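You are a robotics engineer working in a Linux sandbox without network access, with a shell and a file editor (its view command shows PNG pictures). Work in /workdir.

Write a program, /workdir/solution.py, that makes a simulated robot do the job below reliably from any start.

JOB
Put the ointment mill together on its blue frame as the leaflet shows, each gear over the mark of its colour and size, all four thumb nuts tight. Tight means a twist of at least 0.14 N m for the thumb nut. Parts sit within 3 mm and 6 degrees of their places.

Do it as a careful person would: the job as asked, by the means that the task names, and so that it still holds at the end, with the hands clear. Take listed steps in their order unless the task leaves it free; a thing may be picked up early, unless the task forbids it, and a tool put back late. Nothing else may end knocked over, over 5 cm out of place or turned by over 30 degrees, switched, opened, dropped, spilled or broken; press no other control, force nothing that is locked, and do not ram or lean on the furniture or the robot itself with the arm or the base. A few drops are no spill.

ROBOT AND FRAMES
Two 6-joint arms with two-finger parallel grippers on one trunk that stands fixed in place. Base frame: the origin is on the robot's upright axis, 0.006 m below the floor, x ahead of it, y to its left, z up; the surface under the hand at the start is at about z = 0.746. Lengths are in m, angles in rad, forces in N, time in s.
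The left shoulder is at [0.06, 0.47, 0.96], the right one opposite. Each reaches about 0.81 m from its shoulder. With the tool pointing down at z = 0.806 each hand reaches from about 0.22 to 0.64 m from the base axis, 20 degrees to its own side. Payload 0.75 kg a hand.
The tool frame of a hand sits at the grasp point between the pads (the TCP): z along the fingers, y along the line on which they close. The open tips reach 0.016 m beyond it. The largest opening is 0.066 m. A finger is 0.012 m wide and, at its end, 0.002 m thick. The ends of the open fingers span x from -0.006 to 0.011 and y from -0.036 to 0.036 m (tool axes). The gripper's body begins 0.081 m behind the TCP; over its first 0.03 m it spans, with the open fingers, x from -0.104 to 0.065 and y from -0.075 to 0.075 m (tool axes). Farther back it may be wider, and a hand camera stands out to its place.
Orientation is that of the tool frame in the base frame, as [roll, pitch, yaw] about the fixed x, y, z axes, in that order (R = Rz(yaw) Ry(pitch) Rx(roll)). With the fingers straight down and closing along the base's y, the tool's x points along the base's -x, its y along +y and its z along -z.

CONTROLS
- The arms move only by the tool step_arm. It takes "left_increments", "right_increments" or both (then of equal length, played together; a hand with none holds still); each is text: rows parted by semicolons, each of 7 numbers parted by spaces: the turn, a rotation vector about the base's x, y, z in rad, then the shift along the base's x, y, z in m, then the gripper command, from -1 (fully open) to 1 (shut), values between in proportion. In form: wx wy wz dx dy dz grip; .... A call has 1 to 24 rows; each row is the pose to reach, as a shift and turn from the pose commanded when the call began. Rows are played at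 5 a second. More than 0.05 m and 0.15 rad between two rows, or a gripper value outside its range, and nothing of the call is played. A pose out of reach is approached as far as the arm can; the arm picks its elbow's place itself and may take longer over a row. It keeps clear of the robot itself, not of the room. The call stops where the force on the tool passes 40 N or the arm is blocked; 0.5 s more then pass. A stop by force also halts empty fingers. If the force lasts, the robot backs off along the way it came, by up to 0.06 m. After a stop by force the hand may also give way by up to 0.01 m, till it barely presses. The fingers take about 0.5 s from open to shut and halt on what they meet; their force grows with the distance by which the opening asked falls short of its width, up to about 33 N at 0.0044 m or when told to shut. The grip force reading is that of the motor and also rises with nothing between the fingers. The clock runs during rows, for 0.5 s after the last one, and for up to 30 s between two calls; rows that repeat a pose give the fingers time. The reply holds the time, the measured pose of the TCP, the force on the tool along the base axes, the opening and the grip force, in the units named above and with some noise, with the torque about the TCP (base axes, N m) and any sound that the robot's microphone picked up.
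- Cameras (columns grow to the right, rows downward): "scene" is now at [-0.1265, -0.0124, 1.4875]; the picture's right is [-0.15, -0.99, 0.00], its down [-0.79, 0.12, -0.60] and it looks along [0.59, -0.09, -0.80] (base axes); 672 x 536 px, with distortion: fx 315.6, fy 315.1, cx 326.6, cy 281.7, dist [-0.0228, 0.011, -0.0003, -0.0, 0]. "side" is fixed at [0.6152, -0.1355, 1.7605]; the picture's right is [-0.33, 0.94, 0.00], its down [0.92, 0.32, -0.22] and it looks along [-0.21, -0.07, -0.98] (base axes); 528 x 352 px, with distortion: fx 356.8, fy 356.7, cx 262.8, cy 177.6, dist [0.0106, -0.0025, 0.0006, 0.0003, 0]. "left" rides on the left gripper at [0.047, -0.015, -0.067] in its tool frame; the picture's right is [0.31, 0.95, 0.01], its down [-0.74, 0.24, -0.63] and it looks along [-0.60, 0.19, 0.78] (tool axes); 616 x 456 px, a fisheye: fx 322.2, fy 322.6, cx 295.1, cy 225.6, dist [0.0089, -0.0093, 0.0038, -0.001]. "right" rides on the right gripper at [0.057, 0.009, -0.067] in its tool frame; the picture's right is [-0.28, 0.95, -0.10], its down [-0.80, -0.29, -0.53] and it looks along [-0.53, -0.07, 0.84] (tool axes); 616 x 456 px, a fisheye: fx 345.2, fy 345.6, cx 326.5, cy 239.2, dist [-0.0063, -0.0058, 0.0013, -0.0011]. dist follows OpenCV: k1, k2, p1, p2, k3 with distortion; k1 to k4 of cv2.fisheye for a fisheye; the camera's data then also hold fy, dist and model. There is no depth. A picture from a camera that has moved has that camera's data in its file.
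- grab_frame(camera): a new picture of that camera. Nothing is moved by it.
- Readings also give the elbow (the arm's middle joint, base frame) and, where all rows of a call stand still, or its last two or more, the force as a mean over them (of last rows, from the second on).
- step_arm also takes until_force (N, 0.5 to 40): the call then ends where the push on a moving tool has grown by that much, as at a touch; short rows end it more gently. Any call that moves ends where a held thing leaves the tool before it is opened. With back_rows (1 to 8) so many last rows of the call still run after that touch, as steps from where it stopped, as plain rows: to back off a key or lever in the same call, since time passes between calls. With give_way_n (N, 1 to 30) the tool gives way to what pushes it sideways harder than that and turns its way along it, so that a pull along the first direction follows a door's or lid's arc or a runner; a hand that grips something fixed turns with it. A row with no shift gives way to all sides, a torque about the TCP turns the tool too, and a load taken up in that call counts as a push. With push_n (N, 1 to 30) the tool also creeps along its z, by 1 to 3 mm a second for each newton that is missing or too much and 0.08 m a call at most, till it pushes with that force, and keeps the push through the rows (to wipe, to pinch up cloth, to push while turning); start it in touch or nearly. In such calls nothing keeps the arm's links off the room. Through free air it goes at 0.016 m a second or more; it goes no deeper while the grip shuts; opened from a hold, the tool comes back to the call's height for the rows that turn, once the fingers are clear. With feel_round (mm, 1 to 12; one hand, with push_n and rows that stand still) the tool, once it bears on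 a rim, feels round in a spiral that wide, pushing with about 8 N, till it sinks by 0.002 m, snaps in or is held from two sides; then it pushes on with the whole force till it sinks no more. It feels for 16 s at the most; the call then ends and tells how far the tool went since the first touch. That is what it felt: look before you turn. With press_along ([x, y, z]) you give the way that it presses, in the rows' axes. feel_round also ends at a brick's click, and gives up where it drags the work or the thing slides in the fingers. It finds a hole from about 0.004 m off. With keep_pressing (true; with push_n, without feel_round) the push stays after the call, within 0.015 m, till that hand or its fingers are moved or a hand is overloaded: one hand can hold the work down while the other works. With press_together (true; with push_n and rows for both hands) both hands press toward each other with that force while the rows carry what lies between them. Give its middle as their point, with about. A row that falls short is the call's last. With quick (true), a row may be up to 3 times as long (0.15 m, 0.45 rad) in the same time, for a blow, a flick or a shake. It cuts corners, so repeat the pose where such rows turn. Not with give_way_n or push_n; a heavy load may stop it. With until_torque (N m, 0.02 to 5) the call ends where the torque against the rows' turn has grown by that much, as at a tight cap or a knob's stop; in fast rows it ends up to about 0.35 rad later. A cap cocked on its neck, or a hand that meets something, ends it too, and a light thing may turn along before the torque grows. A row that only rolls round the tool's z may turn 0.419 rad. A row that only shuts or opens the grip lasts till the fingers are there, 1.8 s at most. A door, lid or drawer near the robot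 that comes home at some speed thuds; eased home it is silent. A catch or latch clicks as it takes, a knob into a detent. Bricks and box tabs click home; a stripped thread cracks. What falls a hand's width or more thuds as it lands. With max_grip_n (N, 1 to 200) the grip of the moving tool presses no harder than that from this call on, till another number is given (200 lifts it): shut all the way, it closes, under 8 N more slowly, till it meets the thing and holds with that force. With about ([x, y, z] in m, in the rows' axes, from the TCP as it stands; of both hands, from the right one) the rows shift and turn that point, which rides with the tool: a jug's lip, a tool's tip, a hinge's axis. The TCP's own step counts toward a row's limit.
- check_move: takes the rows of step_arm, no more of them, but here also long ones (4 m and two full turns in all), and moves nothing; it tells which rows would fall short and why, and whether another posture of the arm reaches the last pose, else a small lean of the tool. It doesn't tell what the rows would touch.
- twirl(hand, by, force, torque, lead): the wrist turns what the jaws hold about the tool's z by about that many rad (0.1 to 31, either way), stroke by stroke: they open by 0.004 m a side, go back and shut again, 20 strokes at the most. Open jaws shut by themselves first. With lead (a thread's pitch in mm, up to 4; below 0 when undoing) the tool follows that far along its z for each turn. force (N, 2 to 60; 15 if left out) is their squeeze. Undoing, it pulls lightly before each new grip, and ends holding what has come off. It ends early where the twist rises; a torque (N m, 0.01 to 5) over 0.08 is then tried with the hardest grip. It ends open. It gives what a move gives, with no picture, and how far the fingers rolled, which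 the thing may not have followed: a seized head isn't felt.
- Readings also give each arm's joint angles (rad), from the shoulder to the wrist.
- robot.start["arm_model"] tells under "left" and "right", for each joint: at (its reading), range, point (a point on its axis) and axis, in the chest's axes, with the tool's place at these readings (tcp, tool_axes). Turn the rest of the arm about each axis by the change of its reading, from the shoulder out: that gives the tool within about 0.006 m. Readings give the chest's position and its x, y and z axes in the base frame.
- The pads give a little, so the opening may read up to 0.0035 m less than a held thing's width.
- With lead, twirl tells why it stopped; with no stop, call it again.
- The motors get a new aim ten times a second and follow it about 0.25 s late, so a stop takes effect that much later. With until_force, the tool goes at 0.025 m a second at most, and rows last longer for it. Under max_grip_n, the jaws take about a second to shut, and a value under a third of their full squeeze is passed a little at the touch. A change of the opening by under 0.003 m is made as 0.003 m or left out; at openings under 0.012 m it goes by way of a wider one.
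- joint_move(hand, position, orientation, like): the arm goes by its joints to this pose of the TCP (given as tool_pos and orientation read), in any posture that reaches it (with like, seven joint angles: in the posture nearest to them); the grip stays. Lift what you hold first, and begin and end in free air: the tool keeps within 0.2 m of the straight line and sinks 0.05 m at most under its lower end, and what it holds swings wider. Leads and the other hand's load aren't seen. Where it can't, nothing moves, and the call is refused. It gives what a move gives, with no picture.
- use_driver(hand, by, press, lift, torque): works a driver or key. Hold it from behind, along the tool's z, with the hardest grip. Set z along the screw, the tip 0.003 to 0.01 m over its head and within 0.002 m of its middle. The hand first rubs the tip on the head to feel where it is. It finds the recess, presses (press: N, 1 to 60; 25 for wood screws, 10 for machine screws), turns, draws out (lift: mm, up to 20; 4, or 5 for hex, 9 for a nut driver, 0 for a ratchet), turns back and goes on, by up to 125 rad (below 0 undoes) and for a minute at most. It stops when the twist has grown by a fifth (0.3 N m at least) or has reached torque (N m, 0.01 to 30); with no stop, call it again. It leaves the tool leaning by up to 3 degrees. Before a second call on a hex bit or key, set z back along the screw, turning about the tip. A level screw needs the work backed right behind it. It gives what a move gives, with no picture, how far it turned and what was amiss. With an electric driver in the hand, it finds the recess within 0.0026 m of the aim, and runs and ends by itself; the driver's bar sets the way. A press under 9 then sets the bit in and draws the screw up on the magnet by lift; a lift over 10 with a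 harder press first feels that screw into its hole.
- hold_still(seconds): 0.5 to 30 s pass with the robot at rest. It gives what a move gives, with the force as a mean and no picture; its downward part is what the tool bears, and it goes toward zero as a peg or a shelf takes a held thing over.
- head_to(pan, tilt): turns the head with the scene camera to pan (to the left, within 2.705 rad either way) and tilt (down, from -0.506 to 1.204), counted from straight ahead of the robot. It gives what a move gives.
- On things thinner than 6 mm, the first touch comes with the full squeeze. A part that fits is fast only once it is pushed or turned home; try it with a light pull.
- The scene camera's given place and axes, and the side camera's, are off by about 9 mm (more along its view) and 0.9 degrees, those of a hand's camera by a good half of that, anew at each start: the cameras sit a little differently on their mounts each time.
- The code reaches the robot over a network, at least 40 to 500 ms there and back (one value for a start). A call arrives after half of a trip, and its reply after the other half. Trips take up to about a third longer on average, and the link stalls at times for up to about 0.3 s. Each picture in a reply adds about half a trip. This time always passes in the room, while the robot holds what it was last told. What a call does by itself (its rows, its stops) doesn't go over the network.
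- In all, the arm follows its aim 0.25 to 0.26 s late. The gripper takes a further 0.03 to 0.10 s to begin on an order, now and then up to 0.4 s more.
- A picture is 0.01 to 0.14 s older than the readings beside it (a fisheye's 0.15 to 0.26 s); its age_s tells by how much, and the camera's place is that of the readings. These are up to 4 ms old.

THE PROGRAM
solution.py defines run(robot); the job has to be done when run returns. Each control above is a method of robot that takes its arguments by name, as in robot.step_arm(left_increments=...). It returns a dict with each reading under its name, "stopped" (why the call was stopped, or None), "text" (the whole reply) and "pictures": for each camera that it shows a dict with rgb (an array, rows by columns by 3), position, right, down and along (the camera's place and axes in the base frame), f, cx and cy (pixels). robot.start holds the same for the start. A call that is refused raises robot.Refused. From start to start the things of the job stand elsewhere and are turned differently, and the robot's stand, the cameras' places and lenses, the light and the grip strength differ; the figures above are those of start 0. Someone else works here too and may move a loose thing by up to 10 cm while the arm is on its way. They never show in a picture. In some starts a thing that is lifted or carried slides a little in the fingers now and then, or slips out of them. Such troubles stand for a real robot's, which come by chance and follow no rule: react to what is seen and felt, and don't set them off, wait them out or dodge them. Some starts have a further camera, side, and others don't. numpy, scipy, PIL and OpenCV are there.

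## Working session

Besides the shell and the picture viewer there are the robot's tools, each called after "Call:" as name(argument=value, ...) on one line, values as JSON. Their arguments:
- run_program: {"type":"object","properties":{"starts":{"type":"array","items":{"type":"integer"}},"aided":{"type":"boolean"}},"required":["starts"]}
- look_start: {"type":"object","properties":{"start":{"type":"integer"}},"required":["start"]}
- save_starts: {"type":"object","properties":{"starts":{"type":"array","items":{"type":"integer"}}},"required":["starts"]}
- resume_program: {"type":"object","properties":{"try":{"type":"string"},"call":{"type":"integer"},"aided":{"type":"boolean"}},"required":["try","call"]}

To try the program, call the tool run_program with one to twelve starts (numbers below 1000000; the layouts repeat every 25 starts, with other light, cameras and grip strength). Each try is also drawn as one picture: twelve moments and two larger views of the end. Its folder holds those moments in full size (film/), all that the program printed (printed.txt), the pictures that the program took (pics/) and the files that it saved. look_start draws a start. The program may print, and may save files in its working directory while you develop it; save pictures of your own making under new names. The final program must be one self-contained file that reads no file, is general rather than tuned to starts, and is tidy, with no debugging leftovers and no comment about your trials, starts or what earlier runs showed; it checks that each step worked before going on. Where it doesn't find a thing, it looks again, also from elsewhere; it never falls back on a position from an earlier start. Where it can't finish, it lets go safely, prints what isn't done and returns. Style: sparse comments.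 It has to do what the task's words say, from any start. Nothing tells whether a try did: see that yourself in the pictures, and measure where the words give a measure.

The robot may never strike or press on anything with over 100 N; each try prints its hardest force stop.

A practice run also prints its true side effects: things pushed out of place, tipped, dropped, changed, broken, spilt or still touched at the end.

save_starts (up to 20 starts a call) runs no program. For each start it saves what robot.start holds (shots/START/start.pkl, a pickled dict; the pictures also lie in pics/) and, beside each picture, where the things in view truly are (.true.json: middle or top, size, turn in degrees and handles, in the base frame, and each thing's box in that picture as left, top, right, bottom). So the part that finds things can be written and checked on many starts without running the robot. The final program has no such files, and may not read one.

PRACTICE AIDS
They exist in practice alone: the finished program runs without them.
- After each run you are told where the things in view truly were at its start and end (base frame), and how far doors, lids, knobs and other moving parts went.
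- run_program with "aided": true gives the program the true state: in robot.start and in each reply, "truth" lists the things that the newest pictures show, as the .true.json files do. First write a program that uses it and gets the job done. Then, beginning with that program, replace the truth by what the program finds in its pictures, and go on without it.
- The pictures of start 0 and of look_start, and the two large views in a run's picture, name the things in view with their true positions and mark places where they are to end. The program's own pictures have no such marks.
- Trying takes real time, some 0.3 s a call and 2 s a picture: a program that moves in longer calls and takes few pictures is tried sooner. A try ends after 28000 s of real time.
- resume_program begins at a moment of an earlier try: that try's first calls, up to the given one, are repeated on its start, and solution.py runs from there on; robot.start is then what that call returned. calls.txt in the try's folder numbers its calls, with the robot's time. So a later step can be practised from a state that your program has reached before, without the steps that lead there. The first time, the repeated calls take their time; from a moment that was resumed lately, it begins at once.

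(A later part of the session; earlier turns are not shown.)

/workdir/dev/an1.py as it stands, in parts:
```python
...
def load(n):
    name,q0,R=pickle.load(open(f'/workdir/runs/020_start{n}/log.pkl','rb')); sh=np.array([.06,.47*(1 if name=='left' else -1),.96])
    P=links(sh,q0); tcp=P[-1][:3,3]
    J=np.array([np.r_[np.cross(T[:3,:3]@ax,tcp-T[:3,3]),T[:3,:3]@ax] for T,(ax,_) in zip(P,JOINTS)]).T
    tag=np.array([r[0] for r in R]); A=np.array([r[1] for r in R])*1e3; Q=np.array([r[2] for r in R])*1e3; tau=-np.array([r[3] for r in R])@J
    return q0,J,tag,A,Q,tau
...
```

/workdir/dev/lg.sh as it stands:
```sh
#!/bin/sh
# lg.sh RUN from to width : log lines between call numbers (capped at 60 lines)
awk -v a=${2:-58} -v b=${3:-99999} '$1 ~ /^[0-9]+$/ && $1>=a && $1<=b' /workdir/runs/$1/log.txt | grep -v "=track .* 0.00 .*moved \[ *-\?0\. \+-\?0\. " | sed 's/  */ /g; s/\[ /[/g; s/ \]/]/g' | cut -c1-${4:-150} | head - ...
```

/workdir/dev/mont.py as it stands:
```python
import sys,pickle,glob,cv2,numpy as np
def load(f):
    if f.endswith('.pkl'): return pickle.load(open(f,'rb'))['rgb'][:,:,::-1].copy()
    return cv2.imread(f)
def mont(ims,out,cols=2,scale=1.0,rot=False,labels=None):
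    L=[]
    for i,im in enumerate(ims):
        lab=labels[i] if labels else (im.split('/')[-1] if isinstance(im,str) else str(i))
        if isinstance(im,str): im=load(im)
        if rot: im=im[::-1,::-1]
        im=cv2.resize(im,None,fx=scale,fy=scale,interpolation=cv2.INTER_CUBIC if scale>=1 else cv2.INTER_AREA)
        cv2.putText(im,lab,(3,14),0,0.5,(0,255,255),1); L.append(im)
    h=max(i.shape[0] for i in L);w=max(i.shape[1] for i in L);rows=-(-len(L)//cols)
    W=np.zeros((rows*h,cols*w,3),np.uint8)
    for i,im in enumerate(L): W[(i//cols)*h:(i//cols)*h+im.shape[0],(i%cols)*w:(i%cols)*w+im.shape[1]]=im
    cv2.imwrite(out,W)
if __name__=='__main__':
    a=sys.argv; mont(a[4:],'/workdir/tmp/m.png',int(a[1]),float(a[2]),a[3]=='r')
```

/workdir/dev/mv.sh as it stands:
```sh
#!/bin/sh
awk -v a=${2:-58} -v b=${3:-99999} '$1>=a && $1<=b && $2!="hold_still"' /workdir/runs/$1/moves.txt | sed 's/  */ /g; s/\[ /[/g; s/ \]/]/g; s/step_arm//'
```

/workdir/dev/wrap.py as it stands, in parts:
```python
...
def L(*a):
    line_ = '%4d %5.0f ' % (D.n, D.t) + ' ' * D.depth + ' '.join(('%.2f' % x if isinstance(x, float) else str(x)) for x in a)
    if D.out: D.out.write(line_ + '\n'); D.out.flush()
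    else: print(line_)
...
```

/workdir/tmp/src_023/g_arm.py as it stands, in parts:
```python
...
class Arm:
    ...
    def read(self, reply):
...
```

View /workdir/tmp/m.png

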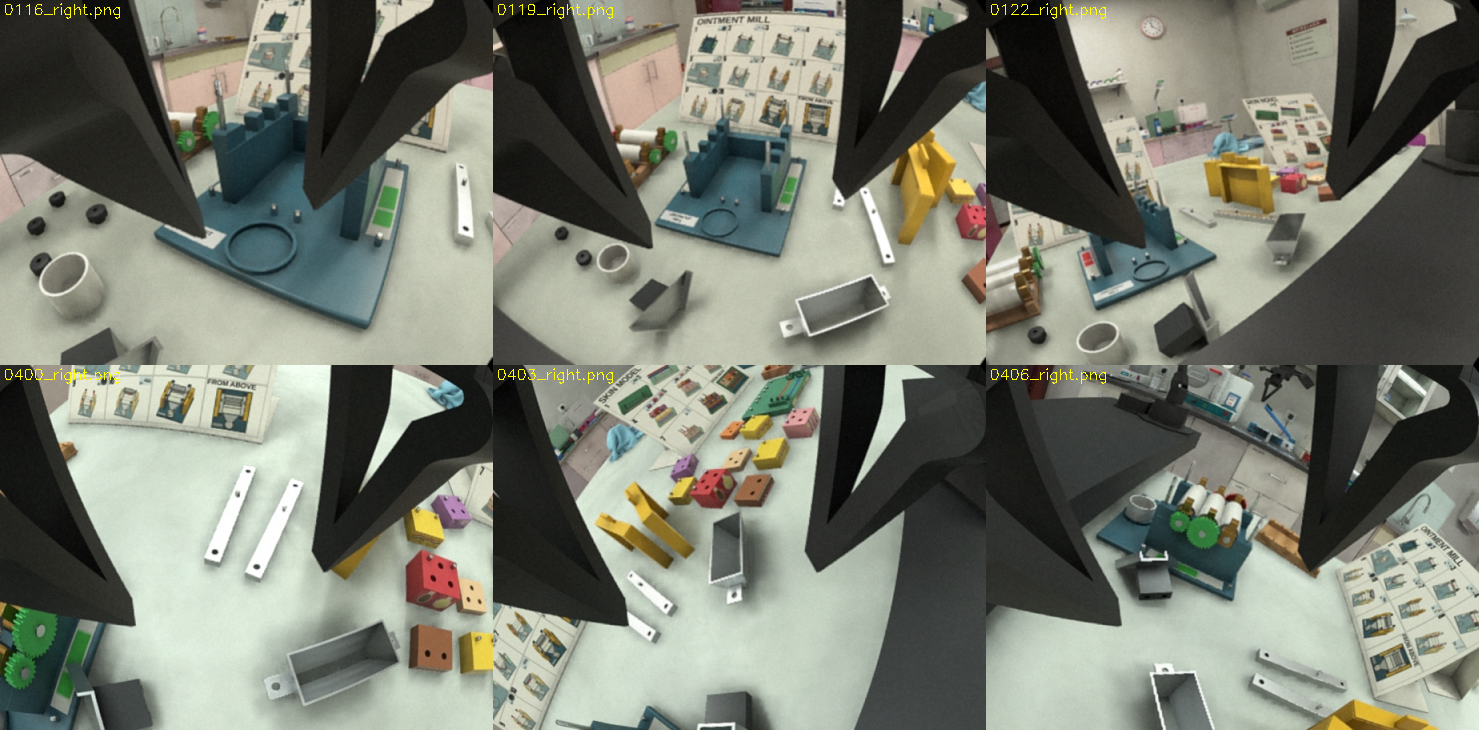

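```bash
cd /workdir && dev/lg.sh 024_start24 58 104 150 200 | grep -v -e =settle -e best_carry | head -14; echo; dev/lg.sh 024_start19 496 530 150 200 | grep -v -e =settle -e best_carry -e let_go| head -24; python3 - <<'E'
import pickle,glob
for d,a,b,n in (('024_start19',400,540,'chute'),):
  p=None
  for f in sorted(glob.glob(f'runs/{d}/raw/*.truth')):
    if a<int(f.split('/')[-1][:4])<b:
        x=[(o['centre'],o['yaw'],o['tilt']) for o in pickle.load(open(f,'rb')) if n in o['name']]
        if x and x!=p: print(f[-16:],x); p=x
E
ls runs/024_start24/film | head -14; dev/mv.sh 024_start18 759 784 | cut -c1-90
```

```text
 58 113 =travel right [330. -450. 1060.]@0 [-3.3 -0.2 -1.4 -0. 0.7 -0.1]
 58 113 calibrate . .
 58 113 =track frame 0.79 ['0.80/1072', 'p0.87'] moved [21.9 -6.5 -9.6 0.7 1.3 0.1] vs truth [-1.9 4.4 7.3] yaw -95/-95 tilt 0/0
 58 113 =track frame 0.76 ['0.76/1064', 'p0.97'] moved [-0.1 -3.8 -2.5 -0.2 0. -0.4] vs truth [-0.6 2.5 3.2] yaw -95/-95 tilt 0/0
 58 113 =track frame 0.74 ['0.75/985', 'p0.97'] moved [2. -0.4 -1.5 0.1 -0.1 0.1] vs truth [0.5 1.8 2.9] yaw -95/-95 tilt 0/0
 58 113 =track frame 0.78 ['0.78/963', 'p0.97'] moved [0.6 -0.7 0.2 -0. -0. 0.1] vs truth [0.7 1.3 2.4] yaw -95/-95 tilt 0/0
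 58 113 =track frame 0.74 ['0.75/971', 'p0.94'] moved [-0.3 -0.8 0. -0.1 0. -0.1] vs truth [0.6 1.3 2.4] yaw -95/-95 tilt 0/0
 58 113 =track frame 0.75 ['0.75/958', 'p1.00'] moved [-0.2 -0.1 -0.2 0. -0. -0.1] vs truth [0.6 1.2 2.4] yaw -95/-95 tilt 0/0
 58 113 =track frame 0.80 ['0.81/862', 'p0.95'] moved [-15.8 -3.7 -6.7 1.7 3.8 -2.1] vs truth [3.6 -1.3 2.5] yaw -95/-95 tilt 0/0
 58 113 =track frame 0.70 ['0.70/1057', 'p0.94'] moved [-1.3 3.1 -0.7 0.2 0. 0.5] vs truth [4.4 -0.8 1.2] yaw -95/-95 tilt 0/0
 58 113 =track frame 0.71 ['0.71/744', 'p1.00'] moved [1.6 -2.4 -1. -0.2 -0.3 -0.2] vs truth [3. -1.5 1.] yaw -95/-95 tilt 0/0
 58 113 =track frame 0.77 ['0.78/697', 'p1.00'] moved [0.3 -0.3 0.5 0.1 0. -0.] vs truth [3.2 -1.4 0.8] yaw -95/-95 tilt 0/0
 58 113 =track frame 0.71 ['0.72/937', 'p0.87'] moved [-0.2 2. 0. 0.2 -0. 0.1] vs truth [3.3 -1.5 0.7] yaw -95/-95 tilt 0/0
 58 113 =track frame 0.71 ['0.72/932', 'p1.00'] moved [-0.5 1.7 0.5 0. -0. 0.2] vs truth [3.1 -1.6 1.] yaw -95/-95 tilt 0/0

 497 811 =track chute 0.50 ['0.54/82', 'p1.00'] moved [0.8 0.2 -0. -0. 0. 0.1] vs truth [-2.9 0.6 2.] yaw 8/8 tilt 0/0
 500 814 TROUBLE sight the chute is not where it was
 500 814 recover the chute is not where it was
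 500 814 regain chute
 500 814 search_table .
 501 820 =travel right [357.6 -298.6 935.2]@30 [-2.5 -1.8 -7.8 -1.3 1.8 -0.8]
 504 826 =travel right [254.1 -235.5 983.9]@92 [1.2 -0.4 -2.7 -0.7 1.1 -0.3]
 508 835 =travel right [319.1 -439. 958.6]@-22 [-1.2 -0.1 -1.8 -0.2 0.9 -0.3]
 510 836 =track chute 0.65 ['0.66/537', 'p1.00'] moved [-0.4 -0.3 -0.1 0. -0. 0.] vs truth [-3.4 0.3 2.] yaw 8/8 tilt 0/0
 510 836 =find chute vs truth [-3.4 0.3 2.] yaw 8/8 tilt 0/0
 510 836 install chute (0,-43,12,0)
 510 836 misfit chute 102.89 [238.9 141.2 -11.4 -0. 0. 103.5]
 510 836 pick chute <right c0.4 lean20 drop0>
 510 836 reach_for chute <right c0.4 lean20 drop0>
 512 845 =travel right [346.6 -290.6 861.1]@-48 [-1.7 -3. 0.6 -0. 1. -0.1]
 514 847 TROUBLE sight the chute is not where it was
 514 847 recover the chute is not where it was
 514 847 regain chute
 514 847 search_table .
 515 851 =travel right [357.1 -298.9 935.2]@30 [-1.2 -2.3 -8. -1.3 2.1 -0.6]
 518 857 =travel right [253.7 -235.9 983.9]@92 [1.7 -2.1 -2.9 -0.6 0.9 -0.3]
 522 866 =travel right [318.6 -439.4 958.6]@-22 [0.3 0.8 -2.2 -0.1 1.1 -0.3]
 524 867 =track chute 0.64 ['0.65/536', 'p1.00'] moved [0. 0.2 -0.1 0. -0. 0.] vs truth [-3.3 0.4 2.] yaw 8/8 tilt 0/0
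 524 867 =find chute vs truth [-3.3 0.4 2.] yaw 8/8 tilt 0/0
/0409_left.truth [([0.381, -0.286, 0.773], 8.0, 0)]
00_0s.png
01_21s.png
02_45s.png
03_67s.png
04_95s.png
05_111s.png
06_174s.png
07_205s.png
08_261s.png
09_310s.png
10_391s.png
11_452s.png
759  r [404.8 -89.8 882.7] F[1.8 0.3 0.5] tz0.02 q6 -2.88 o38.6/0 d[-0. -0. -0.1 0.3 0.1 -
760  r [405.1 -90.1 882.7] F[-2.3 -3.1 -0.2] tz-0.03 q6 -2.88 o23.8/24 d[0. 0. 0. 0. 0. 0.
761  r [403.8 -89.8 882.] F[2.6 2. 5.5] tz0.03 q6 1.62 o23.8/24 d[-9.7 70.2 -4517.9 0. 0. 
762  r [404.1 -89.7 881.9] F[-2.3 -1.8 -0.1] tz0.02 q6 2.02 o23.8/24 d[-0.9 6.2 -400. 0. 0
763  r [404.3 -89.6 882.1] F[5.2 5.3 1.] tz0.02 q6 2.42 o23.8/24 d[-0.9 6.2 -400. 0. 0. 0.
764  r [404.6 -89.7 882.1] F[1.4 1.6 1.2] tz0.07 q6 2.81 o23.8/24 d[-0.9 6.2 -400. 0. 0. 0
765  r [404.7 -89.8 882.1] F[5.5 6.3 1.2] tz0.01 q6 2.89 o23.8/24 d[-0.1 1.1 -71.9 0. 0. 0
766  r [404.7 -89.9 881.9] F[1.6 2.2 0.7] tz-0.02 q6 2.90 o38.8/0 d[0. 0. 0. 0. 0. 0. -171
767  r [405.1 -90.2 880.2] F[-0.9 -0.2 -0.9] tz0.01 q6 -2.88 o38.8/0 d[12.4 -90. 5789.3 0.
768  r [404.1 -90.6 880.3] F[-7. -7.8 -0.6] tz-0.02 q6 -2.89 o23.6/24 d[0. 0. 0. 0. 0. 0. 
769  r [404. -90.6 880.3] F[-5.8 -6. -0.5] tz0.04 q6 -2.50 o23.6/24 d[-0.9 6.2 -400. 0. 0.
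770  r [404. -90.6 880.3] F[-3.3 -3.9 -0.3] tz0.01 q6 -2.10 o23.6/24 d[-0.9 6.2 -400. 0. 0
771  r [404.1 -90.5 880.2] F[-9.3 -9.1 0.9] tz0.03 q6 -1.70 o23.6/24 d[-0.9 6.2 -400. 0. 0
772  r [404.1 -90.5 880.2] F[-0.6 0. -0.2] tz-0.05 q6 -1.30 o23.6/24 d[-0.9 6.2 -400. 0. 0
773  r [404.1 -90.5 880.2] F[-5.3 -5.3 -0.1] tz0.06 q6 -0.90 o23.6/24 d[-0.9 6.2 -400. 0. 
774  r [404.1 -90.5 880.1] F[-4.8 -5.4 0.1] tz0.09 q6 -0.50 o23.6/24 d[-0.9 6.2 -400. 0. 0
775  r [404.1 -90.5 880.] F[-3.5 -2.8 0.3] tz0.01 q6 -0.10 o23.6/24 d[-0.9 6.2 -400. 0. 0.
776  r [404.1 -90.6 880.] F[-1.2 -2.1 0.1] tz0.00 q6 0.30 o23.6/24 d[-0.9 6.2 -400. 0. 0. 
777  r [404.1 -90.6 880.] F[-1.4 -0.7 0.6] tz0.00 q6 0.70 o23.6/23 d[-0.9 6.2 -400. 0. 0. 
778  r [404.1 -90.6 879.9] F[-6.3 -5.9 -0.4] tz0.01 q6 1.10 o23.6/24 d[-0.9 6.2 -400. 0. 0
779  r [404.1 -90.6 879.9] F[0.7 0.4 -0.2] tz-0.01 q6 1.51 o23.6/24 d[-0.9 6.2 -400. 0. 0.
780  r [404.1 -90.6 879.8] F[0.4 0.7 0.3] tz0.02 q6 1.90 o23.6/25 d[-0.9 6.2 -400. 0. 0. 0
781  r [404.1 -90.5 879.8] F[-0.6 -1.3 0.6] tz0.03 q6 2.30 o23.6/24 d[-0.9 6.2 -400. 0. 0.
782  r [404.1 -90.5 879.8] F[-0.6 -0.1 0.3] tz0.23 q6 2.68 o23.6/24 d[-0.9 6.2 -400. 0. 0.
783  r [404.2 -90.4 879.7] F[7.1 6.3 1.5] tz0.21 q6 2.78 o23.6/25 d[-0.2 1.6 -100. 0. 0. 0
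784  r [404.1 -90.6 879.7] F[3.1 3.7 0.2] tz0.27 q6 2.88 o23.8/24 d[-0.2 1.4 -90. 0. 0. 0.
```

```bash
cd /workdir && python3 - <<'E'
import glob,re,numpy as np
for d in sorted(glob.glob('runs/02[1-4]*')):
    try: L=open(d+'/log.txt').read().split('\n'); M={int(l.split()[0]):l for l in open(d+'/moves.txt')}
    except: continue
    out=[];fr=[]
    for i,l in enumerate(L):
        if ' screw_down thumb' in l:
            a=int(l.split()[0]); j=i+1
            while '=set_grip' in L[j]: j+=1
            b=int(L[j-1].split()[0])
            R=[re.search(r'tz(\S+) q6 (\S+) o(\S+)/(\d+)',M[k]) for k in range(a+1,b) if k in M]
            R=np.array([[float(x) for x in r.groups()] for r in R if r]); 
            if len(R)<8: continue
            R=R[R[:,3]>10]; out.append(' '.join('%d'%(100*x) for x in R[-5:,0])); F=R[-1,3]; fr+=list(R[:-7,0])
    if out: print(d[5:],'F',F,'free %.3f+-%.3f'%(np.mean(fr),np.std(fr)),' | '.join(out))
E
dev/lg.sh 024_start24 59 104 150 200 | grep -v -e =settle -e best_carry -e =track -e =find | head -8; echo; dev/lg.sh 024_start20 414 476 150 200 | grep -v -e let_go | head -42
```

```text
021_start13 F 33.0 free 0.019+-0.037 5 3 17 23 28 | 1 5 12 28 52 | 3 -5 11 27 39 | -1 2 14 27 25
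021_start22 F 33.0 free 0.021+-0.040 5 -1 6 28 28 | -1 1 2 25 45 | 8 0 14 30 33 | 4 16 18 26 28
021_start8 F 26.0 free 0.020+-0.039 13 18 20 28 31 | 5 5 0 27 31 | -7 -1 3 27 39 | 3 3 7 33 36
022_start10 F 24.0 free 0.025+-0.037 16 22 19 27 28 | 9 15 22 22 30 | 0 -1 -1 22 36 | 5 3 13 28 26
022_start12 F 33.0 free 0.022+-0.036 8 3 8 24 40 | 6 0 10 28 33 | 2 6 17 8 47 | 0 6 6 28 26
022_start3 F 33.0 free 0.013+-0.041 0 10 -5 26 49
022_start4 F 33.0 free 0.014+-0.037 0 -1 4 27 32 | 5 4 6 28 27 | -1 3 5 22 34 | 7 5 11 31 35
022_start6 F 33.0 free 0.023+-0.046 2 2 15 28 31 | 1 3 8 26 28 | -2 1 14 30 30 | -3 9 24 22 31
022_start7 F 29.0 free 0.020+-0.037 9 5 6 27 28 | 3 1 9 27 39 | 5 7 8 24 32 | 8 6 8 23 27
023_start1 F 28.0 free 0.022+-0.039 8 5 8 22 28 | 1 1 9 27 27 | 1 8 3 19 33 | 5 8 10 26 27
023_start11 F 33.0 free 0.009+-0.040 -1 8 -7 30 46 | 1 4 0 25 33 | -2 7 -2 11 43 | 2 25 14 30 27
023_start15 F 28.0 free 0.024+-0.038 2 -1 12 25 28 | 4 -3 11 27 39 | -2 22 16 33 34 | 4 -2 10 20 32
023_start2 F 33.0 free 0.025+-0.041 5 3 18 28 26 | 7 7 2 24 28 | -1 1 2 28 30 | 4 13 23 20 32
023_start3 F 33.0 free 0.017+-0.034 5 3 21 27 50 | 3 6 4 30 28 | 2 20 -12 27 61 | 4 -3 13 25 31
023_start5 F 34.0 free 0.012+-0.036 21 24 0 47 49 | 0 4 19 30 28 | 3 7 23 22 32 | 12 20 -1 25 43
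023_start9 F 29.0 free 0.012+-0.038 -3 1 16 27 31 | -2 0 8 27 34 | 9 4 19 25 35 | -3 -2 11 31 43
024_start16 F 33.0 free 0.016+-0.038 9 5 0 20 34 | 3 5 4 19 31 | 3 0 15 27 31 | 5 5 2 10 43
024_start18 F 24.0 free 0.012+-0.038 2 3 23 21 27
024_start19 F 33.0 free 0.023+-0.038 -1 3 16 24 28 | -1 3 16 24 26 | 2 21 28 -12 52 | 3 5 20 23 30
024_start21 F 29.0 free 0.024+-0.049 -1 14 19 27 28 | 2 -1 19 27 36 | 4 -2 15 19 32 | 22 23 13 12 40
 59 147 =travel left [450.8 114.4 799.7]@0 [-4.9 2. 2.4 0.7 1. -0.]
 74 164 =set_grip left 0.00 23.70
 77 167 set_down thumb nut [400. 199.3 731.1]@-0 .
 78 171 =travel left [401.6 198.5 770.5]@-62 [-1.7 1.5 6. 0.3 0.3 -0.2]
 89 184 =sink 7 [1.1 -1.1 1.2 -0.4 -0.5 0.1] Fz 9.20
 89 184 release thumb nut . [401.1 198.2 731.1]@0
 91 187 =set_grip left 37.76 37.70
 94 190 shift_cradle ([609.8 126.3 731.1]@-94,[589.8 136.3 731.1]@-94,[569.8 146.3 731.1]@-94,[549.8 156.3 731.1]@-94)

 417 732 =follow_mill True ['0.76/1391'] [0.1 0.4 -0. 0. -0. 0.1] [0.2 -0. 0.1 0. 0. 0.] vs truth [-0.8 -3.2 0.8] yaw -89/-89 tilt 0/0
 417 732 =track outlet roller 0.79 ['0.81/353'] moved [-0.4 -0.9 0.4 0.2 0.1 0.2] vs truth [-0.8 -3.8 1.] yaw -89/-89 tilt 0/0
 417 732 misfit outlet roller 0.40 [0.9 -0.4 0.4 -0.1 0.2 0.2]
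 417 732 install pot (0,-87.4000,12,0)
 417 732 misfit pot 74.76 [45.2 196.4 -11.4 -0. -0. 9.1]
 417 732 =best_carry pot <left c0.0 lean0 drop0>
 417 732 pick pot <left c0.0 lean0 drop0>
 417 732 reach_for pot <left c0.0 lean0 drop0>
 418 738 =travel left [302.5 141.7 821.3]@-90 [-1.8 3.8 5.9 0.5 0.2 -0.1]
 420 739 TROUBLE sight the pot is not where it was
 420 739 recover the pot is not where it was
 420 739 regain pot
 420 739 search_table .
 421 742 =travel left [301.8 164.8 927.4]@-45 [-6.5 2.6 -5.1 1.6 1.4 -0.3]
 424 748 =travel left [147.4 223.6 944.1]@-112 [-0.1 0.6 -0.9 1. 0.2 0.2]
 428 756 =travel left [322.8 294. 960.1]@-8 [-5.2 1.5 0.4 0.5 0.6 -0.2]
 430 758 =track pot 0.77 ['0.80/210', 'p1.00'] moved [0. -0.8 0.6 -0.1 -0. 0.] vs truth [0. -3.9 0.6] yaw 0/-85 tilt 0/0
 430 758 =find pot vs truth [0. -3.9 0.6] yaw 0/-85 tilt 0/0
 430 758 install pot (0,-87.4000,12,0)
 430 758 misfit pot 82.23 [-44.5 217.2 -11.4 0. 0. 9.1]
 430 758 =best_carry pot <left c0.2 lean0 drop0>
 430 758 pick pot <left c0.2 lean0 drop0>
 430 758 reach_for pot <left c0.2 lean0 drop0>
 431 762 =travel left [211.6 178.5 821.3]@0 [0.8 1.3 7.6 0.4 0.2 0.1]
 433 763 =track pot 0.87 ['0.91/117', 'p1.00'] moved [0.2 0.8 0.3 -0. 0. 0.] vs truth [0.2 -3. 0.6] yaw 0/-85 tilt 0/0
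 434 765 =settle True 1 [0.7 -1.8 -0.7 1.1 0.4 0.] b [-1 -10 0 -3 -10 2] q3 1.98
 436 766 =track pot 0.83 ['0.87/120', 'p1.00'] moved [0.2 0.2 0.2 -0. 0. -0.] vs truth [0.3 -2.8 0.6] yaw 0/-85 tilt 0/0
 437 768 =settle True 1 [-0.4 -0.8 0.3 0.3 0.1 -0.1] b [-1 -12 3 -3 -14 2] q3 2.00
 438 769 =settle False 1 [-0.6 -0.3 9.8 0.5 0.2 -0.1] b [0 1 3 -3 -24 2] q3 2.00
 440 772 TROUBLE settle the left hand can't get to its place
 440 772 recover the left hand can't get to its place
 440 772 install pot (0,-87.4000,12,0)
 440 772 misfit pot 82.66 [-44.3 218.5 -11.3 0. 0. 9.1]
 440 772 =best_carry pot <left c0.2 lean0 drop0>
 440 772 pick pot <left c0.2 lean0 drop0>
 440 772 reach_for pot <left c0.2 lean0 drop0>
 443 777 =travel left [211.9 179.6 821.4]@166 [-1. 1.1 -1.1 0.6 0.2 -0.3]
 445 778 =track pot 0.86 ['0.90/117', 'p1.00'] moved [-0.1 -0.4 0.1 -0. 0. 0.] vs truth [0.2 -3.1 0.7] yaw 0/-85 tilt 0/0
 448 783 =settle True 3 [0.1 -1.2 2.2 0.5 0.4 0.2] b [0 -20 -6 0 3 -4] q3 1.99
 450 784 =track pot 0.83 ['0.87/119', 'p1.00'] moved [0.2 0.1 0. -0. 0. 0.] vs truth [0.4 -3. 0.7] yaw 0/-85 tilt 0/0
 452 787 =settle True 2 [0.4 -0.9 1.1 0.9 0.2 0.2] b [1 -17 -6 -2 5 2] q3 1.99
 453 788 =settle False 1 [0.4 -0.3 4.8 1.1 0.4 -0.1] b [0 -11 -6 -2 1 1] q3 1.99
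```

```bash
cd /workdir && dev/mv.sh 024_start20 436 441 | cut -c1-130;  dev/mv.sh 024_start20 452 475 | cut -c1-130 | awk 'NR%2'; dev/lg.sh 024_start20 476 580 150 400 | grep -e =travel -e TROUBLE; ls runs/024_start20/film; R=runs/024_start20/ov; python3 dev/mont.py 2 0.8 n $R/0436_left.jpg $R/0450_left.jpg $R/0430_left.jpg runs/024_start20/film/09*
```

```text
437  l [211.4 182.5 791.4] F[0.5 -1.8 3.8] tz-0.07 q6 -1.87 o65.7/0 d[-20.1 -11.7 2. 0.2 3.3 -7.1 -917.9]
438  l [211.2 183. 789.9] F[-0.6 2.6 3.9] tz-0.04 q6 -1.87 o65.7/0 d[5.1 3.2 3.7 1.1 -1.3 -10.4 -917.9]
439  l [211.4 183. 789.5] F[-0.1 2.1 3.1] tz0.04 q6 -1.87 o65.7/0 d[2.8 1.3 1. 0.2 0.3 -13. -917.9]
440  l [211.2 182.8 791.1] F[0.6 -2.8 2.7] tz-0.04 q6 -1.87 o65.7/0 d[0.5 0.1 0.5 0.1 0.5 -7.4 -917.9]
441  l [209.1 182.8 860.2] F[0.4 -0.5 4.3] tz0.00 q6 -1.87 o65.7/0 d[-4.3 -2.1 -4.8 -1.4 0.5 67.9 -1000.]
452  l [212.3 182.3 792.2] F[-1.1 1.7 2.5] tz0.00 q6 -1.86 o65.7/0 d[6.4 2.1 -5. -0.8 1. -0.7 -917.9]
454  l [212. 183.2 783.7] F[-1.1 4. 3.5] tz0.00 q6 -1.86 o65.7/0 d[1.3 3.4 4.5 -0.2 -0.1 -11. -917.9]
456  l [212.1 183. 784.4] F[2.7 -4.7 -1.2] tz0.03 q6 -1.86 o65.7/0 d[-2.9 -1.4 1.2 0.3 -0.4 -5. -917.9]
458  l [210.5 183. 821.4] F[0.7 -1.7 4.5] tz-0.05 q6 -1.87 o65.7/0 d[3.2 2.5 -1.3 1.1 1.6 -32.1 -1000.]
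462  l [212. 183. 802.5] F[-3.3 3.6 3.6] tz0.01 q6 -1.87 o65.7/0 d[-4.7 -4.3 -0.5 4.1 -4.8 -22.8 -917.9]
466  l [212.9 182.6 792.1] F[-2.1 4.2 3.8] tz0.04 q6 -1.87 o65.7/0 d[2.9 1.5 0. 0.2 0. -7.5 -917.9]
468  l [213.2 181.7 772.3] F[-1.7 3.8 4.7] tz0.04 q6 -1.87 o65.7/0 d[5.7 -0.6 -1.3 0.5 0.3 -9.9 -917.9]
470  l [213.7 179.7 774.9] F[-1.8 3. 0.1] tz0.04 q6 -1.88 o65.7/0 d[39.1 17. -0.6 -1.8 4.9 -9.4 -917.9]
472  l [214.8 178.4 775.] F[0.6 -0.2 0.5] tz-0.08 q6 -1.87 o65.7/0 d[5.7 7. 2. -1.2 1.1 -1.4 -917.9]
474  l [213.7 179.9 775.] F[-1.1 1.6 -0.3] tz-0.05 q6 -1.88 o65.7/0 d[6.9 5. 0. -0.8 1.4 -1.4 -917.9]
 478 821 =travel left [212.1 179.5 821.4]@166 [-1.9 3. 0.2 0.8 0.3 -0.]
 490 835 TROUBLE settle the left hand can't get to its place
 493 840 =travel left [212.1 179.4 821.4]@166 [-1.9 4.9 -1.8 1.1 0.6 -0.]
 507 856 TROUBLE settle the left hand can't get to its place
 510 862 =travel left [212. 179.3 821.5]@166 [-0.6 1.7 -0.5 0.9 0.3 0.2]
 523 876 TROUBLE settle the left hand can't get to its place
 526 882 =travel left [212. 179.3 821.5]@169 [-1.5 1.4 -1.7 1. 0.3 -0.1]
 538 895 TROUBLE settle the left hand can't get to its place
 541 901 =travel left [212.1 179.1 821.5]@159 [-0.8 2.6 1.1 0.6 0.2 -0.1]
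 557 920 TROUBLE reach_for the left hand's fingers don't get to their place
 560 925 =travel left [212. 179.5 821.5]@166 [-1.6 1.8 -0.6 0.5 0.4 0.2]
 574 941 TROUBLE settle the left hand can't get to its place
 578 951 =travel left [330. 450. 1060.]@0 [-0.7 1. 2.3 0. 0. 0.4]
 579 954 =travel right [330. -450. 1060.]@0 [-2.2 2. -3. -0. 1.8 -0.]
00_0s.png
01_38s.png
02_64s.png
03_104s.png
04_163s.png
05_237s.png
06_304s.png
07_421s.png
08_523s.png
09_720s.png
10_846s.png
11_954s.png
```

View /workdir/tmp/m.png

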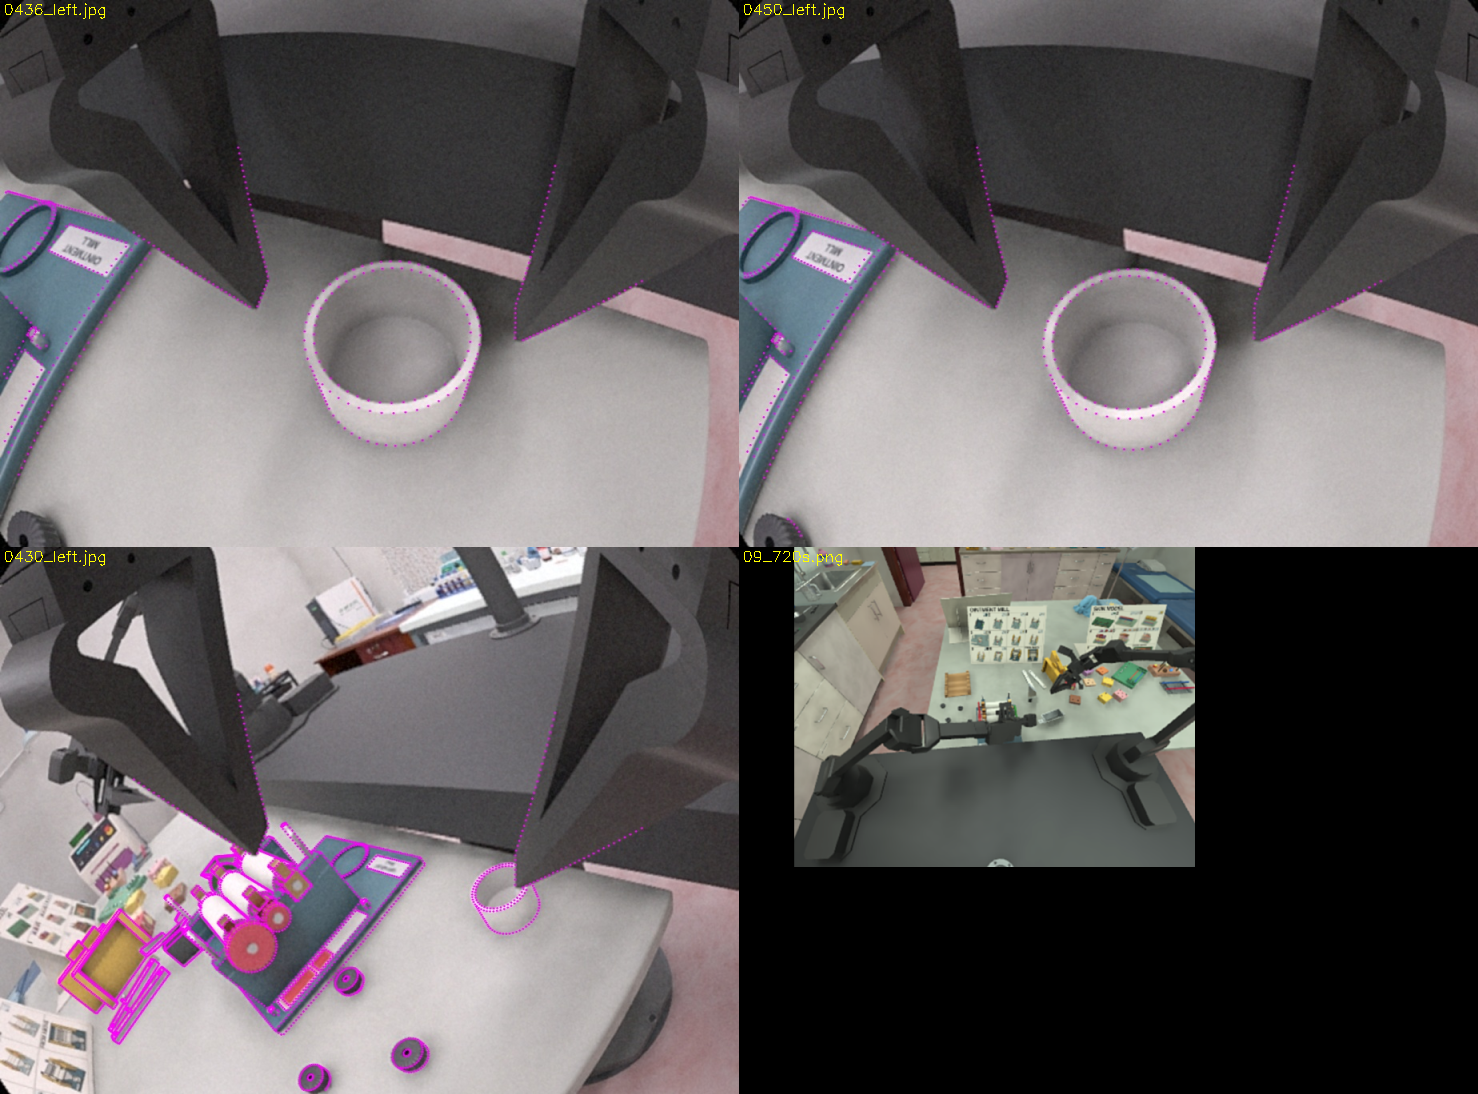

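```bash
cd /workdir && dev/lg.sh 024_start23 430 610 170 400 | grep -v -e let_go -e =settle -e "best_carry guard None" | awk '/install guard/{f=1} f' | head -60
```

```text
(no output)
```

```bash
cd /workdir && dev/lg.sh 024_start23 400 610 150 600 | grep -v -e let_go -e =settle -e "best_carry guard None" -e follow_mill| awk '/install guard/{f=1} f' | head -60
```

```text
(no output)
```

```bash
cd /workdir && cat dev/lg.sh; grep -n "install" runs/024_start23/log.txt | head -8;  sed -n '/install guard/,/search_table/p' runs/024_start23/log.txt | sed 's/  */ /g' | grep -v -e let_go -e =settle -e "best_carry guard None" -e follow_mill | cut -c1-140 | head -50
```

```text
#!/bin/sh
# lg.sh RUN from to width : log lines between call numbers (capped at 60 lines)
awk -v a=${2:-58} -v b=${3:-99999} '$1 ~ /^[0-9]+$/ && $1>=a && $1<=b' /workdir/runs/$1/log.txt | grep -v "=track .* 0.00 .*moved \[ *-\?0\. \+-\?0\. " | sed 's/  */ /g; s/\[ /[/g; s/ \]/]/g' | cut -c1-${4:-150} | head -${5:-60}
176: 130   244 install drive roller (0,31,82,0)
212: 186   335 install feed roller (0,68,82,0)
248: 231   410 install outlet roller (0,-6,82,0)
284: 277   472 install pot (0,-87.4000,12,0)
319: 323   534 install chute (0,-43,12,0)
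355: 374   606 install guard (-87,31,12,180)
622: 701  1173 install guard (-87,31,12,180)
623: 701  1173  TROUBLE install a guard is not to be found
 374 606 install guard (-87,31,12,180)
 374 606 misfit guard 161.27 [-330.1 -283.7 -11.4 -0. 0. 165.8]
 374 606 =best_carry guard <right c2.8 lean40 drop0>
 374 606 pick guard <right c2.8 lean40 drop0>
 374 606 reach_for guard <right c2.8 lean40 drop0>
 375 613 =travel right [ 548.7 -316. 893.6]@166 [-0.9 0.7 6.4 -0.3 0.7 0.1]
 377 614 =track guard 0.80 ['0.84/120', 'p1.00', '0.75/120', 'p1.00'] moved [ 5.4 0.1 0.2 -0. -0. 0.2] vs truth [-6.5 -4.5 0.9] yaw 76/76 ti
 380 617 =track guard 0.81 ['0.85/116', 'p0.92', '0.77/114', 'p1.00'] moved [ 0.1 -0.2 0.1 -0. -0. -0.1] vs truth [-6.4 -4.5 0.9] yaw 76/76 
 385 624 =set_grip right 0.00 5.10
 388 627 =track guard 0.84 ['0.91/74'] moved [-0.1 -0.2 -0.4 -0.1 0.2 0.2] vs truth [-7.1 -4.5 0. ] yaw 76/76 tilt 1/0
 388 627 fit_in guard (-87,31,12,180)
 389 631 =travel left [ 330. 450. 1060.]@0 [-0.5 -0. -4. 0. 1.6 -0.2]
 393 651 =travel right [321.9 109.5 881.1]@179 [-1.8 -4.2 8. -1.3 0.5 -0.1]
 393 651 =vantage left [442.3 229.4 898. ]@178
 394 655 =travel left [442.3 229.4 898. ]@178 [-3.9 2. 1.6 1. 0.9 0.4]
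 397 657 =track guard 0.86 ['0.88/251'] moved [ 7.7 -0. 0.7 0. -4.2 -0.2] vs truth [-1.7 -1.9 1.1] yaw 88/88 tilt 4/4
 397 657 insert guard . (right,left)
 407 671 =track guard 0.87 ['0.89/267'] moved [-0.2 -0.3 -0.1 -0.2 0.2 0. ] vs truth [-2. -1.4 1.2] yaw 88/89 tilt 2/1
 415 685 =sink 3 [ 3.4 4.3 10.2 -0.9 -0.3 -0.1] Fz 9.60
 425 698 =sink 5 [ 3.1 4.8 9.9 -1.1 -0.6 0.1] Fz 5.30
 434 711 =sink 4 [ 2.9 5.7 10. -1. -0.6 0.5] Fz 6.70
 444 724 =track guard 0.87 ['0.88/267'] moved [-0.4 0.2 0.8 0.1 0.1 0.1] vs truth [-1.9 -1.6 1.1] yaw 88/88 tilt 1/1
 454 739 =sink 5 [ 1.7 4.2 2.2 -1.5 0.6 -0.2] Fz -2.30
 457 740 =track guard 0.84 ['0.86/264'] moved [-1.5 -2.6 0.7 -1.4 0.6 0.3] vs truth [-2.2 -1.3 1.2] yaw 88/89 tilt 3/3
 457 740 misfit guard 1.08 [ 0.2 -0.5 2.9 1.1 3. 0.1]
 465 753 =sink 3 [ 5.7 10.1 10.5 -0.6 -0.5 -0.4] Fz 8.20
 474 765 =sink 4 [ 6.1 8.5 10.2 -1.1 -0.3 -0. ] Fz 5.00
 484 776 =track guard 0.82 ['0.83/278'] moved [-1.1 2. 0.5 1.1 0.5 -0.5] vs truth [-1.9 -2.1 0.9] yaw 87/88 tilt 2/2
 493 790 =sink 4 [ 3. 5.5 10.8 -2.1 -0.6 0. ] Fz 3.40
 503 804 =sink 5 [ 3.1 6.8 10.6 -1.2 -0.2 -0.1] Fz 5.30
 516 821 =sink 8 [ 5.1 8.3 10.7 -1. -0.8 -0.3] Fz 12.00
 526 834 =track guard 0.83 ['0.85/289'] moved [-8.3 0.8 0.2 0.5 4.6 0. ] vs truth [-2.2 -1.5 1.5] yaw 88/89 tilt 5/5
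 536 848 =sink 5 [ 5.5 9.6 10.4 -1.3 -0.7 -0.4] Fz 7.20
 548 865 =sink 7 [ 5.1 7.3 10.2 -1.2 -0.9 -0.4] Fz 7.60
 559 881 =sink 6 [ 4.9 7.8 10.4 -1.4 -0.2 -0.3] Fz 4.30
 569 895 =track guard 0.83 ['0.84/291'] moved [-1.3 -0.2 0.1 -0.1 0.6 -0. ] vs truth [-2. -2.2 1. ] yaw 88/88 tilt 2/2
 581 915 =sink 7 [ 2.8 7. 10.5 -1.4 0.6 0.1] Fz 3.30
 591 928 =sink 5 [ 3.5 6.7 11.2 -1.1 0.8 -0.3] Fz 2.00
 604 946 =sink 8 [ 3.8 6.9 10.4 -1.9 -0.4 -0.5] Fz 7.80
 604 946 TROUBLE insert the guard doesn't go home
 604 946 recover the guard doesn't go home
 604 946 TROUBLE ferry there is no room to put the guard aside
 607 950 =sink 3 [ 1.5 2. 22.3 0.3 -0.5 0.3] Fz 7.90
 608 952 =set_grip right 13.24 12.90
 609 956 regain guard
 609 956 search_table .
 701 1173 install guard (-87,31,12,180)
 701 1173 TROUBLE install a guard is not to be found
 701 1173 recover a guard is not to be found
 701 1173 install guard (-87,31,12,180)
```

```bash
cd /workdir && dev/lg.sh 024_start23 397 470 150 400 | grep -e =settle -e =sink | head -14; dev/mv.sh 024_start23 404 435 | cut -c1-130; R=runs/024_start23/ov; python3 dev/mont.py 2 0.8 r $R/0406_right.jpg $R/0407_left.jpg $R/0456_right.jpg $R/0457_left.jpg
```

```text
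 404 669 =settle False 7 [1. 2.5 -0.4 -1.2 0.5 -0.] b [-1 -38 4 -6 -9 3] q3 0.20
 412 680 =settle False 5 [2.4 1.5 -1.8 -1.4 0.1 -0.1] b [-1 -28 -4 -4 0 2] q3 0.23
 415 685 =sink 3 [3.4 4.3 10.2 -0.9 -0.3 -0.1] Fz 9.60
 420 691 =settle False 5 [0.3 2.5 -0.4 -1. 0.3 -0.4] b [0 -29 -6 -3 1 -1] q3 0.24
 425 698 =sink 5 [3.1 4.8 9.9 -1.1 -0.6 0.1] Fz 5.30
 430 706 =settle False 5 [0.3 0.9 0.6 -1. -0.1 -0.6] b [0 -19 -28 -5 9 -4] q3 0.27
 434 711 =sink 4 [2.9 5.7 10. -1. -0.6 0.5] Fz 6.70
 441 723 =settle False 7 [1.1 2. -0. -1.3 0.1 -0.6] b [-1 -25 -12 -5 3 -2] q3 0.18
 449 732 =settle False 5 [1.4 0.6 -7.9 -1.6 0.6 -0.3] b [-1 -22 -29 -4 12 -6] q3 0.22
 454 739 =sink 5 [1.7 4.2 2.2 -1.5 0.6 -0.2] Fz -2.30
 462 749 =settle False 5 [2.1 4.1 -1.7 -2.3 -0.3 0.2] b [-4 -12 -38 -1 2 2] q3 0.17
 465 753 =sink 3 [5.7 10.1 10.5 -0.6 -0.5 -0.4] Fz 8.20
 470 760 =settle False 5 [3.3 4.3 -1.4 -1.7 -0.1 -0.5] b [-3 -19 -31 -1 9 -6] q3 0.14
404  r [318.8 116.2 875.3] F[6.5 27.1 -4.1] tz-0.16 q6 -1.75 o5.1/32 d[24.1 -6.9 4.9 1.8 0.8 18.9 1000.]
408  r [319.2 118.3 877.6] F[1.9 6. 1.2] tz-0.11 q6 -1.74 o5.1/33 d[-18.5 1.1 -6.8 -0.3 -0. -18.2 1000.]
409  r [318.9 116.9 870.8] F[5.3 22. 2.4] tz-0.12 q6 -1.73 o5.1/33 d[-8.6 1.4 -1.5 -0.4 -1.6 -1.9 1000.]
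410  r [319.4 118.3 886.2] F[-3.7 -15.8 -2.5] tz0.10 q6 -1.75 o5.1/33 d[23.3 -6.5 3.1 -0.1 1.8 17.4 1000.]
411  r [319.5 116.3 870.9] F[-3.1 -16.4 -0.4] tz0.07 q6 -1.74 o5.1/33 d[-26.4 4.2 -4.2 0.6 -1.2 -21.1 1000.]
412  r [319.5 115.9 870.6] F[4.5 18.1 -3.8] tz0.04 q6 -1.74 o5.1/33 d[23.3 0.7 0.7 -1.1 0.5 16.5 1000.]
413  r [319.4 116.7 870.3] F[-5.6 -21.6 2.5] tz0.10 q6 -1.72 o5.1/33 d[-20.7 6.5 -2.1 -0.2 -0.4 -21.6 1000.]
414  r [319.8 117.9 870.2] F[3.2 17.1 7.6] tz-0.28 q6 -1.73 o5.1/33 d[-6.6 1.9 6. -0.8 -0.5 -2.3 1000.]
415  r [319.8 117.6 870.2] F[4.7 18.7 9.6] tz-0.15 q6 -1.73 o5.1/33 d[-3.3 2.9 -4.9 -0.6 -0.5 -1.4 1000.]
416  r [319.5 115.4 873.1] F[-0.6 -5.1 -4.5] tz0.11 q6 -1.73 o5.1/33 d[31.3 -11.5 1.3 1. 1.5 26.2 1000.]
417  r [318.9 115.3 872.2] F[-3.4 -15.1 -2.9] tz0.17 q6 -1.72 o5.1/33 d[-8.9 -1.1 -3. -1.7 0.1 -8. 1000.]
418  r [318.9 115.5 869.7] F[6.4 24.5 0.3] tz-0.13 q6 -1.72 o5.1/33 d[-3. -0.5 5. -0.6 0.1 -0.6 1000.]
419  r [318.6 116. 875.6] F[-0.3 -5.3 -3.3] tz0.10 q6 -1.73 o5.1/32 d[12.7 1. 5.5 1.1 0.8 9.4 1000.]
420  r [317.9 116.1 872.] F[0.7 0.3 0.9] tz0.03 q6 -1.73 o5.1/33 d[-22.3 5.6 -9.5 -0. -2.1 -16.9 1000.]
421  r [319.1 117.5 872.1] F[-0.2 0.6 1.8] tz-0.15 q6 -1.74 o5.1/33 d[-0.9 2.2 1.9 2.2 0.1 -4.5 1000.]
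422  r [319.1 118.2 870.] F[3. 17.9 6.7] tz-0.25 q6 -1.74 o5.1/33 d[-2.4 -3.2 -3.5 -0.6 0.3 -1. 1000.]
423  r [319. 118.4 869.9] F[2.3 15.8 6.2] tz-0.15 q6 -1.74 o5.1/33 d[-1.3 1.5 -2.7 1. -0.3 -3. 1000.]
424  r [319.1 117.3 869.9] F[3.1 15.4 8.1] tz-0.11 q6 -1.73 o5.1/32 d[-3.7 -0.4 -2.7 -1.8 -0.7 -1.8 1000.]
425  r [318.9 118.5 869.7] F[-3.2 -13.3 5.3] tz0.04 q6 -1.73 o5.1/33 d[-1.5 1.1 6.9 -0.4 1.1 -1.4 1000.]
426  r [317.8 115.3 870.] F[5.1 23.2 -3.9] tz-0.04 q6 -1.73 o5.1/33 d[30.7 -13.2 2.3 -0.8 2.2 28.1 1000.]
427  r [317.3 115.6 869.8] F[6.6 27. -3.8] tz-0.13 q6 -1.72 o5.1/32 d[6. 1.1 -2.3 -0.3 -0.3 1.1 1000.]
428  r [316.8 116. 871.3] F[4.4 16.9 -5.1] tz-0.01 q6 -1.73 o5.1/32 d[-2.6 -2.1 6.2 0.3 0.1 1.3 1000.]
429  r [317. 115.7 876.5] F[-2. -7.9 -5.2] tz0.15 q6 -1.72 o5.1/33 d[5.3 2. -7.5 2. -0.9 0.4 1000.]
430  r [317.3 114.9 872.7] F[-5.8 -21.4 -0.5] tz0.13 q6 -1.71 o5.1/33 d[-25.8 2.6 -3.6 -1.4 -1.8 -17.6 1000.]
431  r [317.9 115.5 869.7] F[-5.7 -21.3 -0.6] tz0.04 q6 -1.72 o5.1/33 d[-2.6 2.4 7. 1.5 0.6 -4.3 1000.]
432  r [318.4 117.6 870.2] F[0. -1.1 2.7] tz-0.10 q6 -1.72 o5.1/33 d[2.1 -0.3 -1.4 -1.2 1.2 -3.3 1000.]
433  r [318.7 118.9 869.9] F[-3.2 -14.7 3.9] tz0.07 q6 -1.73 o5.1/33 d[-6.9 -0.2 2.3 0.1 -0.1 -1.2 1000.]
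434  r [318.6 119.4 869.8] F[1.3 16.1 6.7] tz-0.26 q6 -1.73 o5.1/33 d[0.1 13. 0.4 2.2 -0.6 -1.7 1000.]
435  r [318.2 116.1 871.4] F[5.3 21.3 -6.5] tz0.04 q6 -1.74 o5.1/33 d[28. -12.1 -2. -0.5 0.6 29.7 1000.]
```

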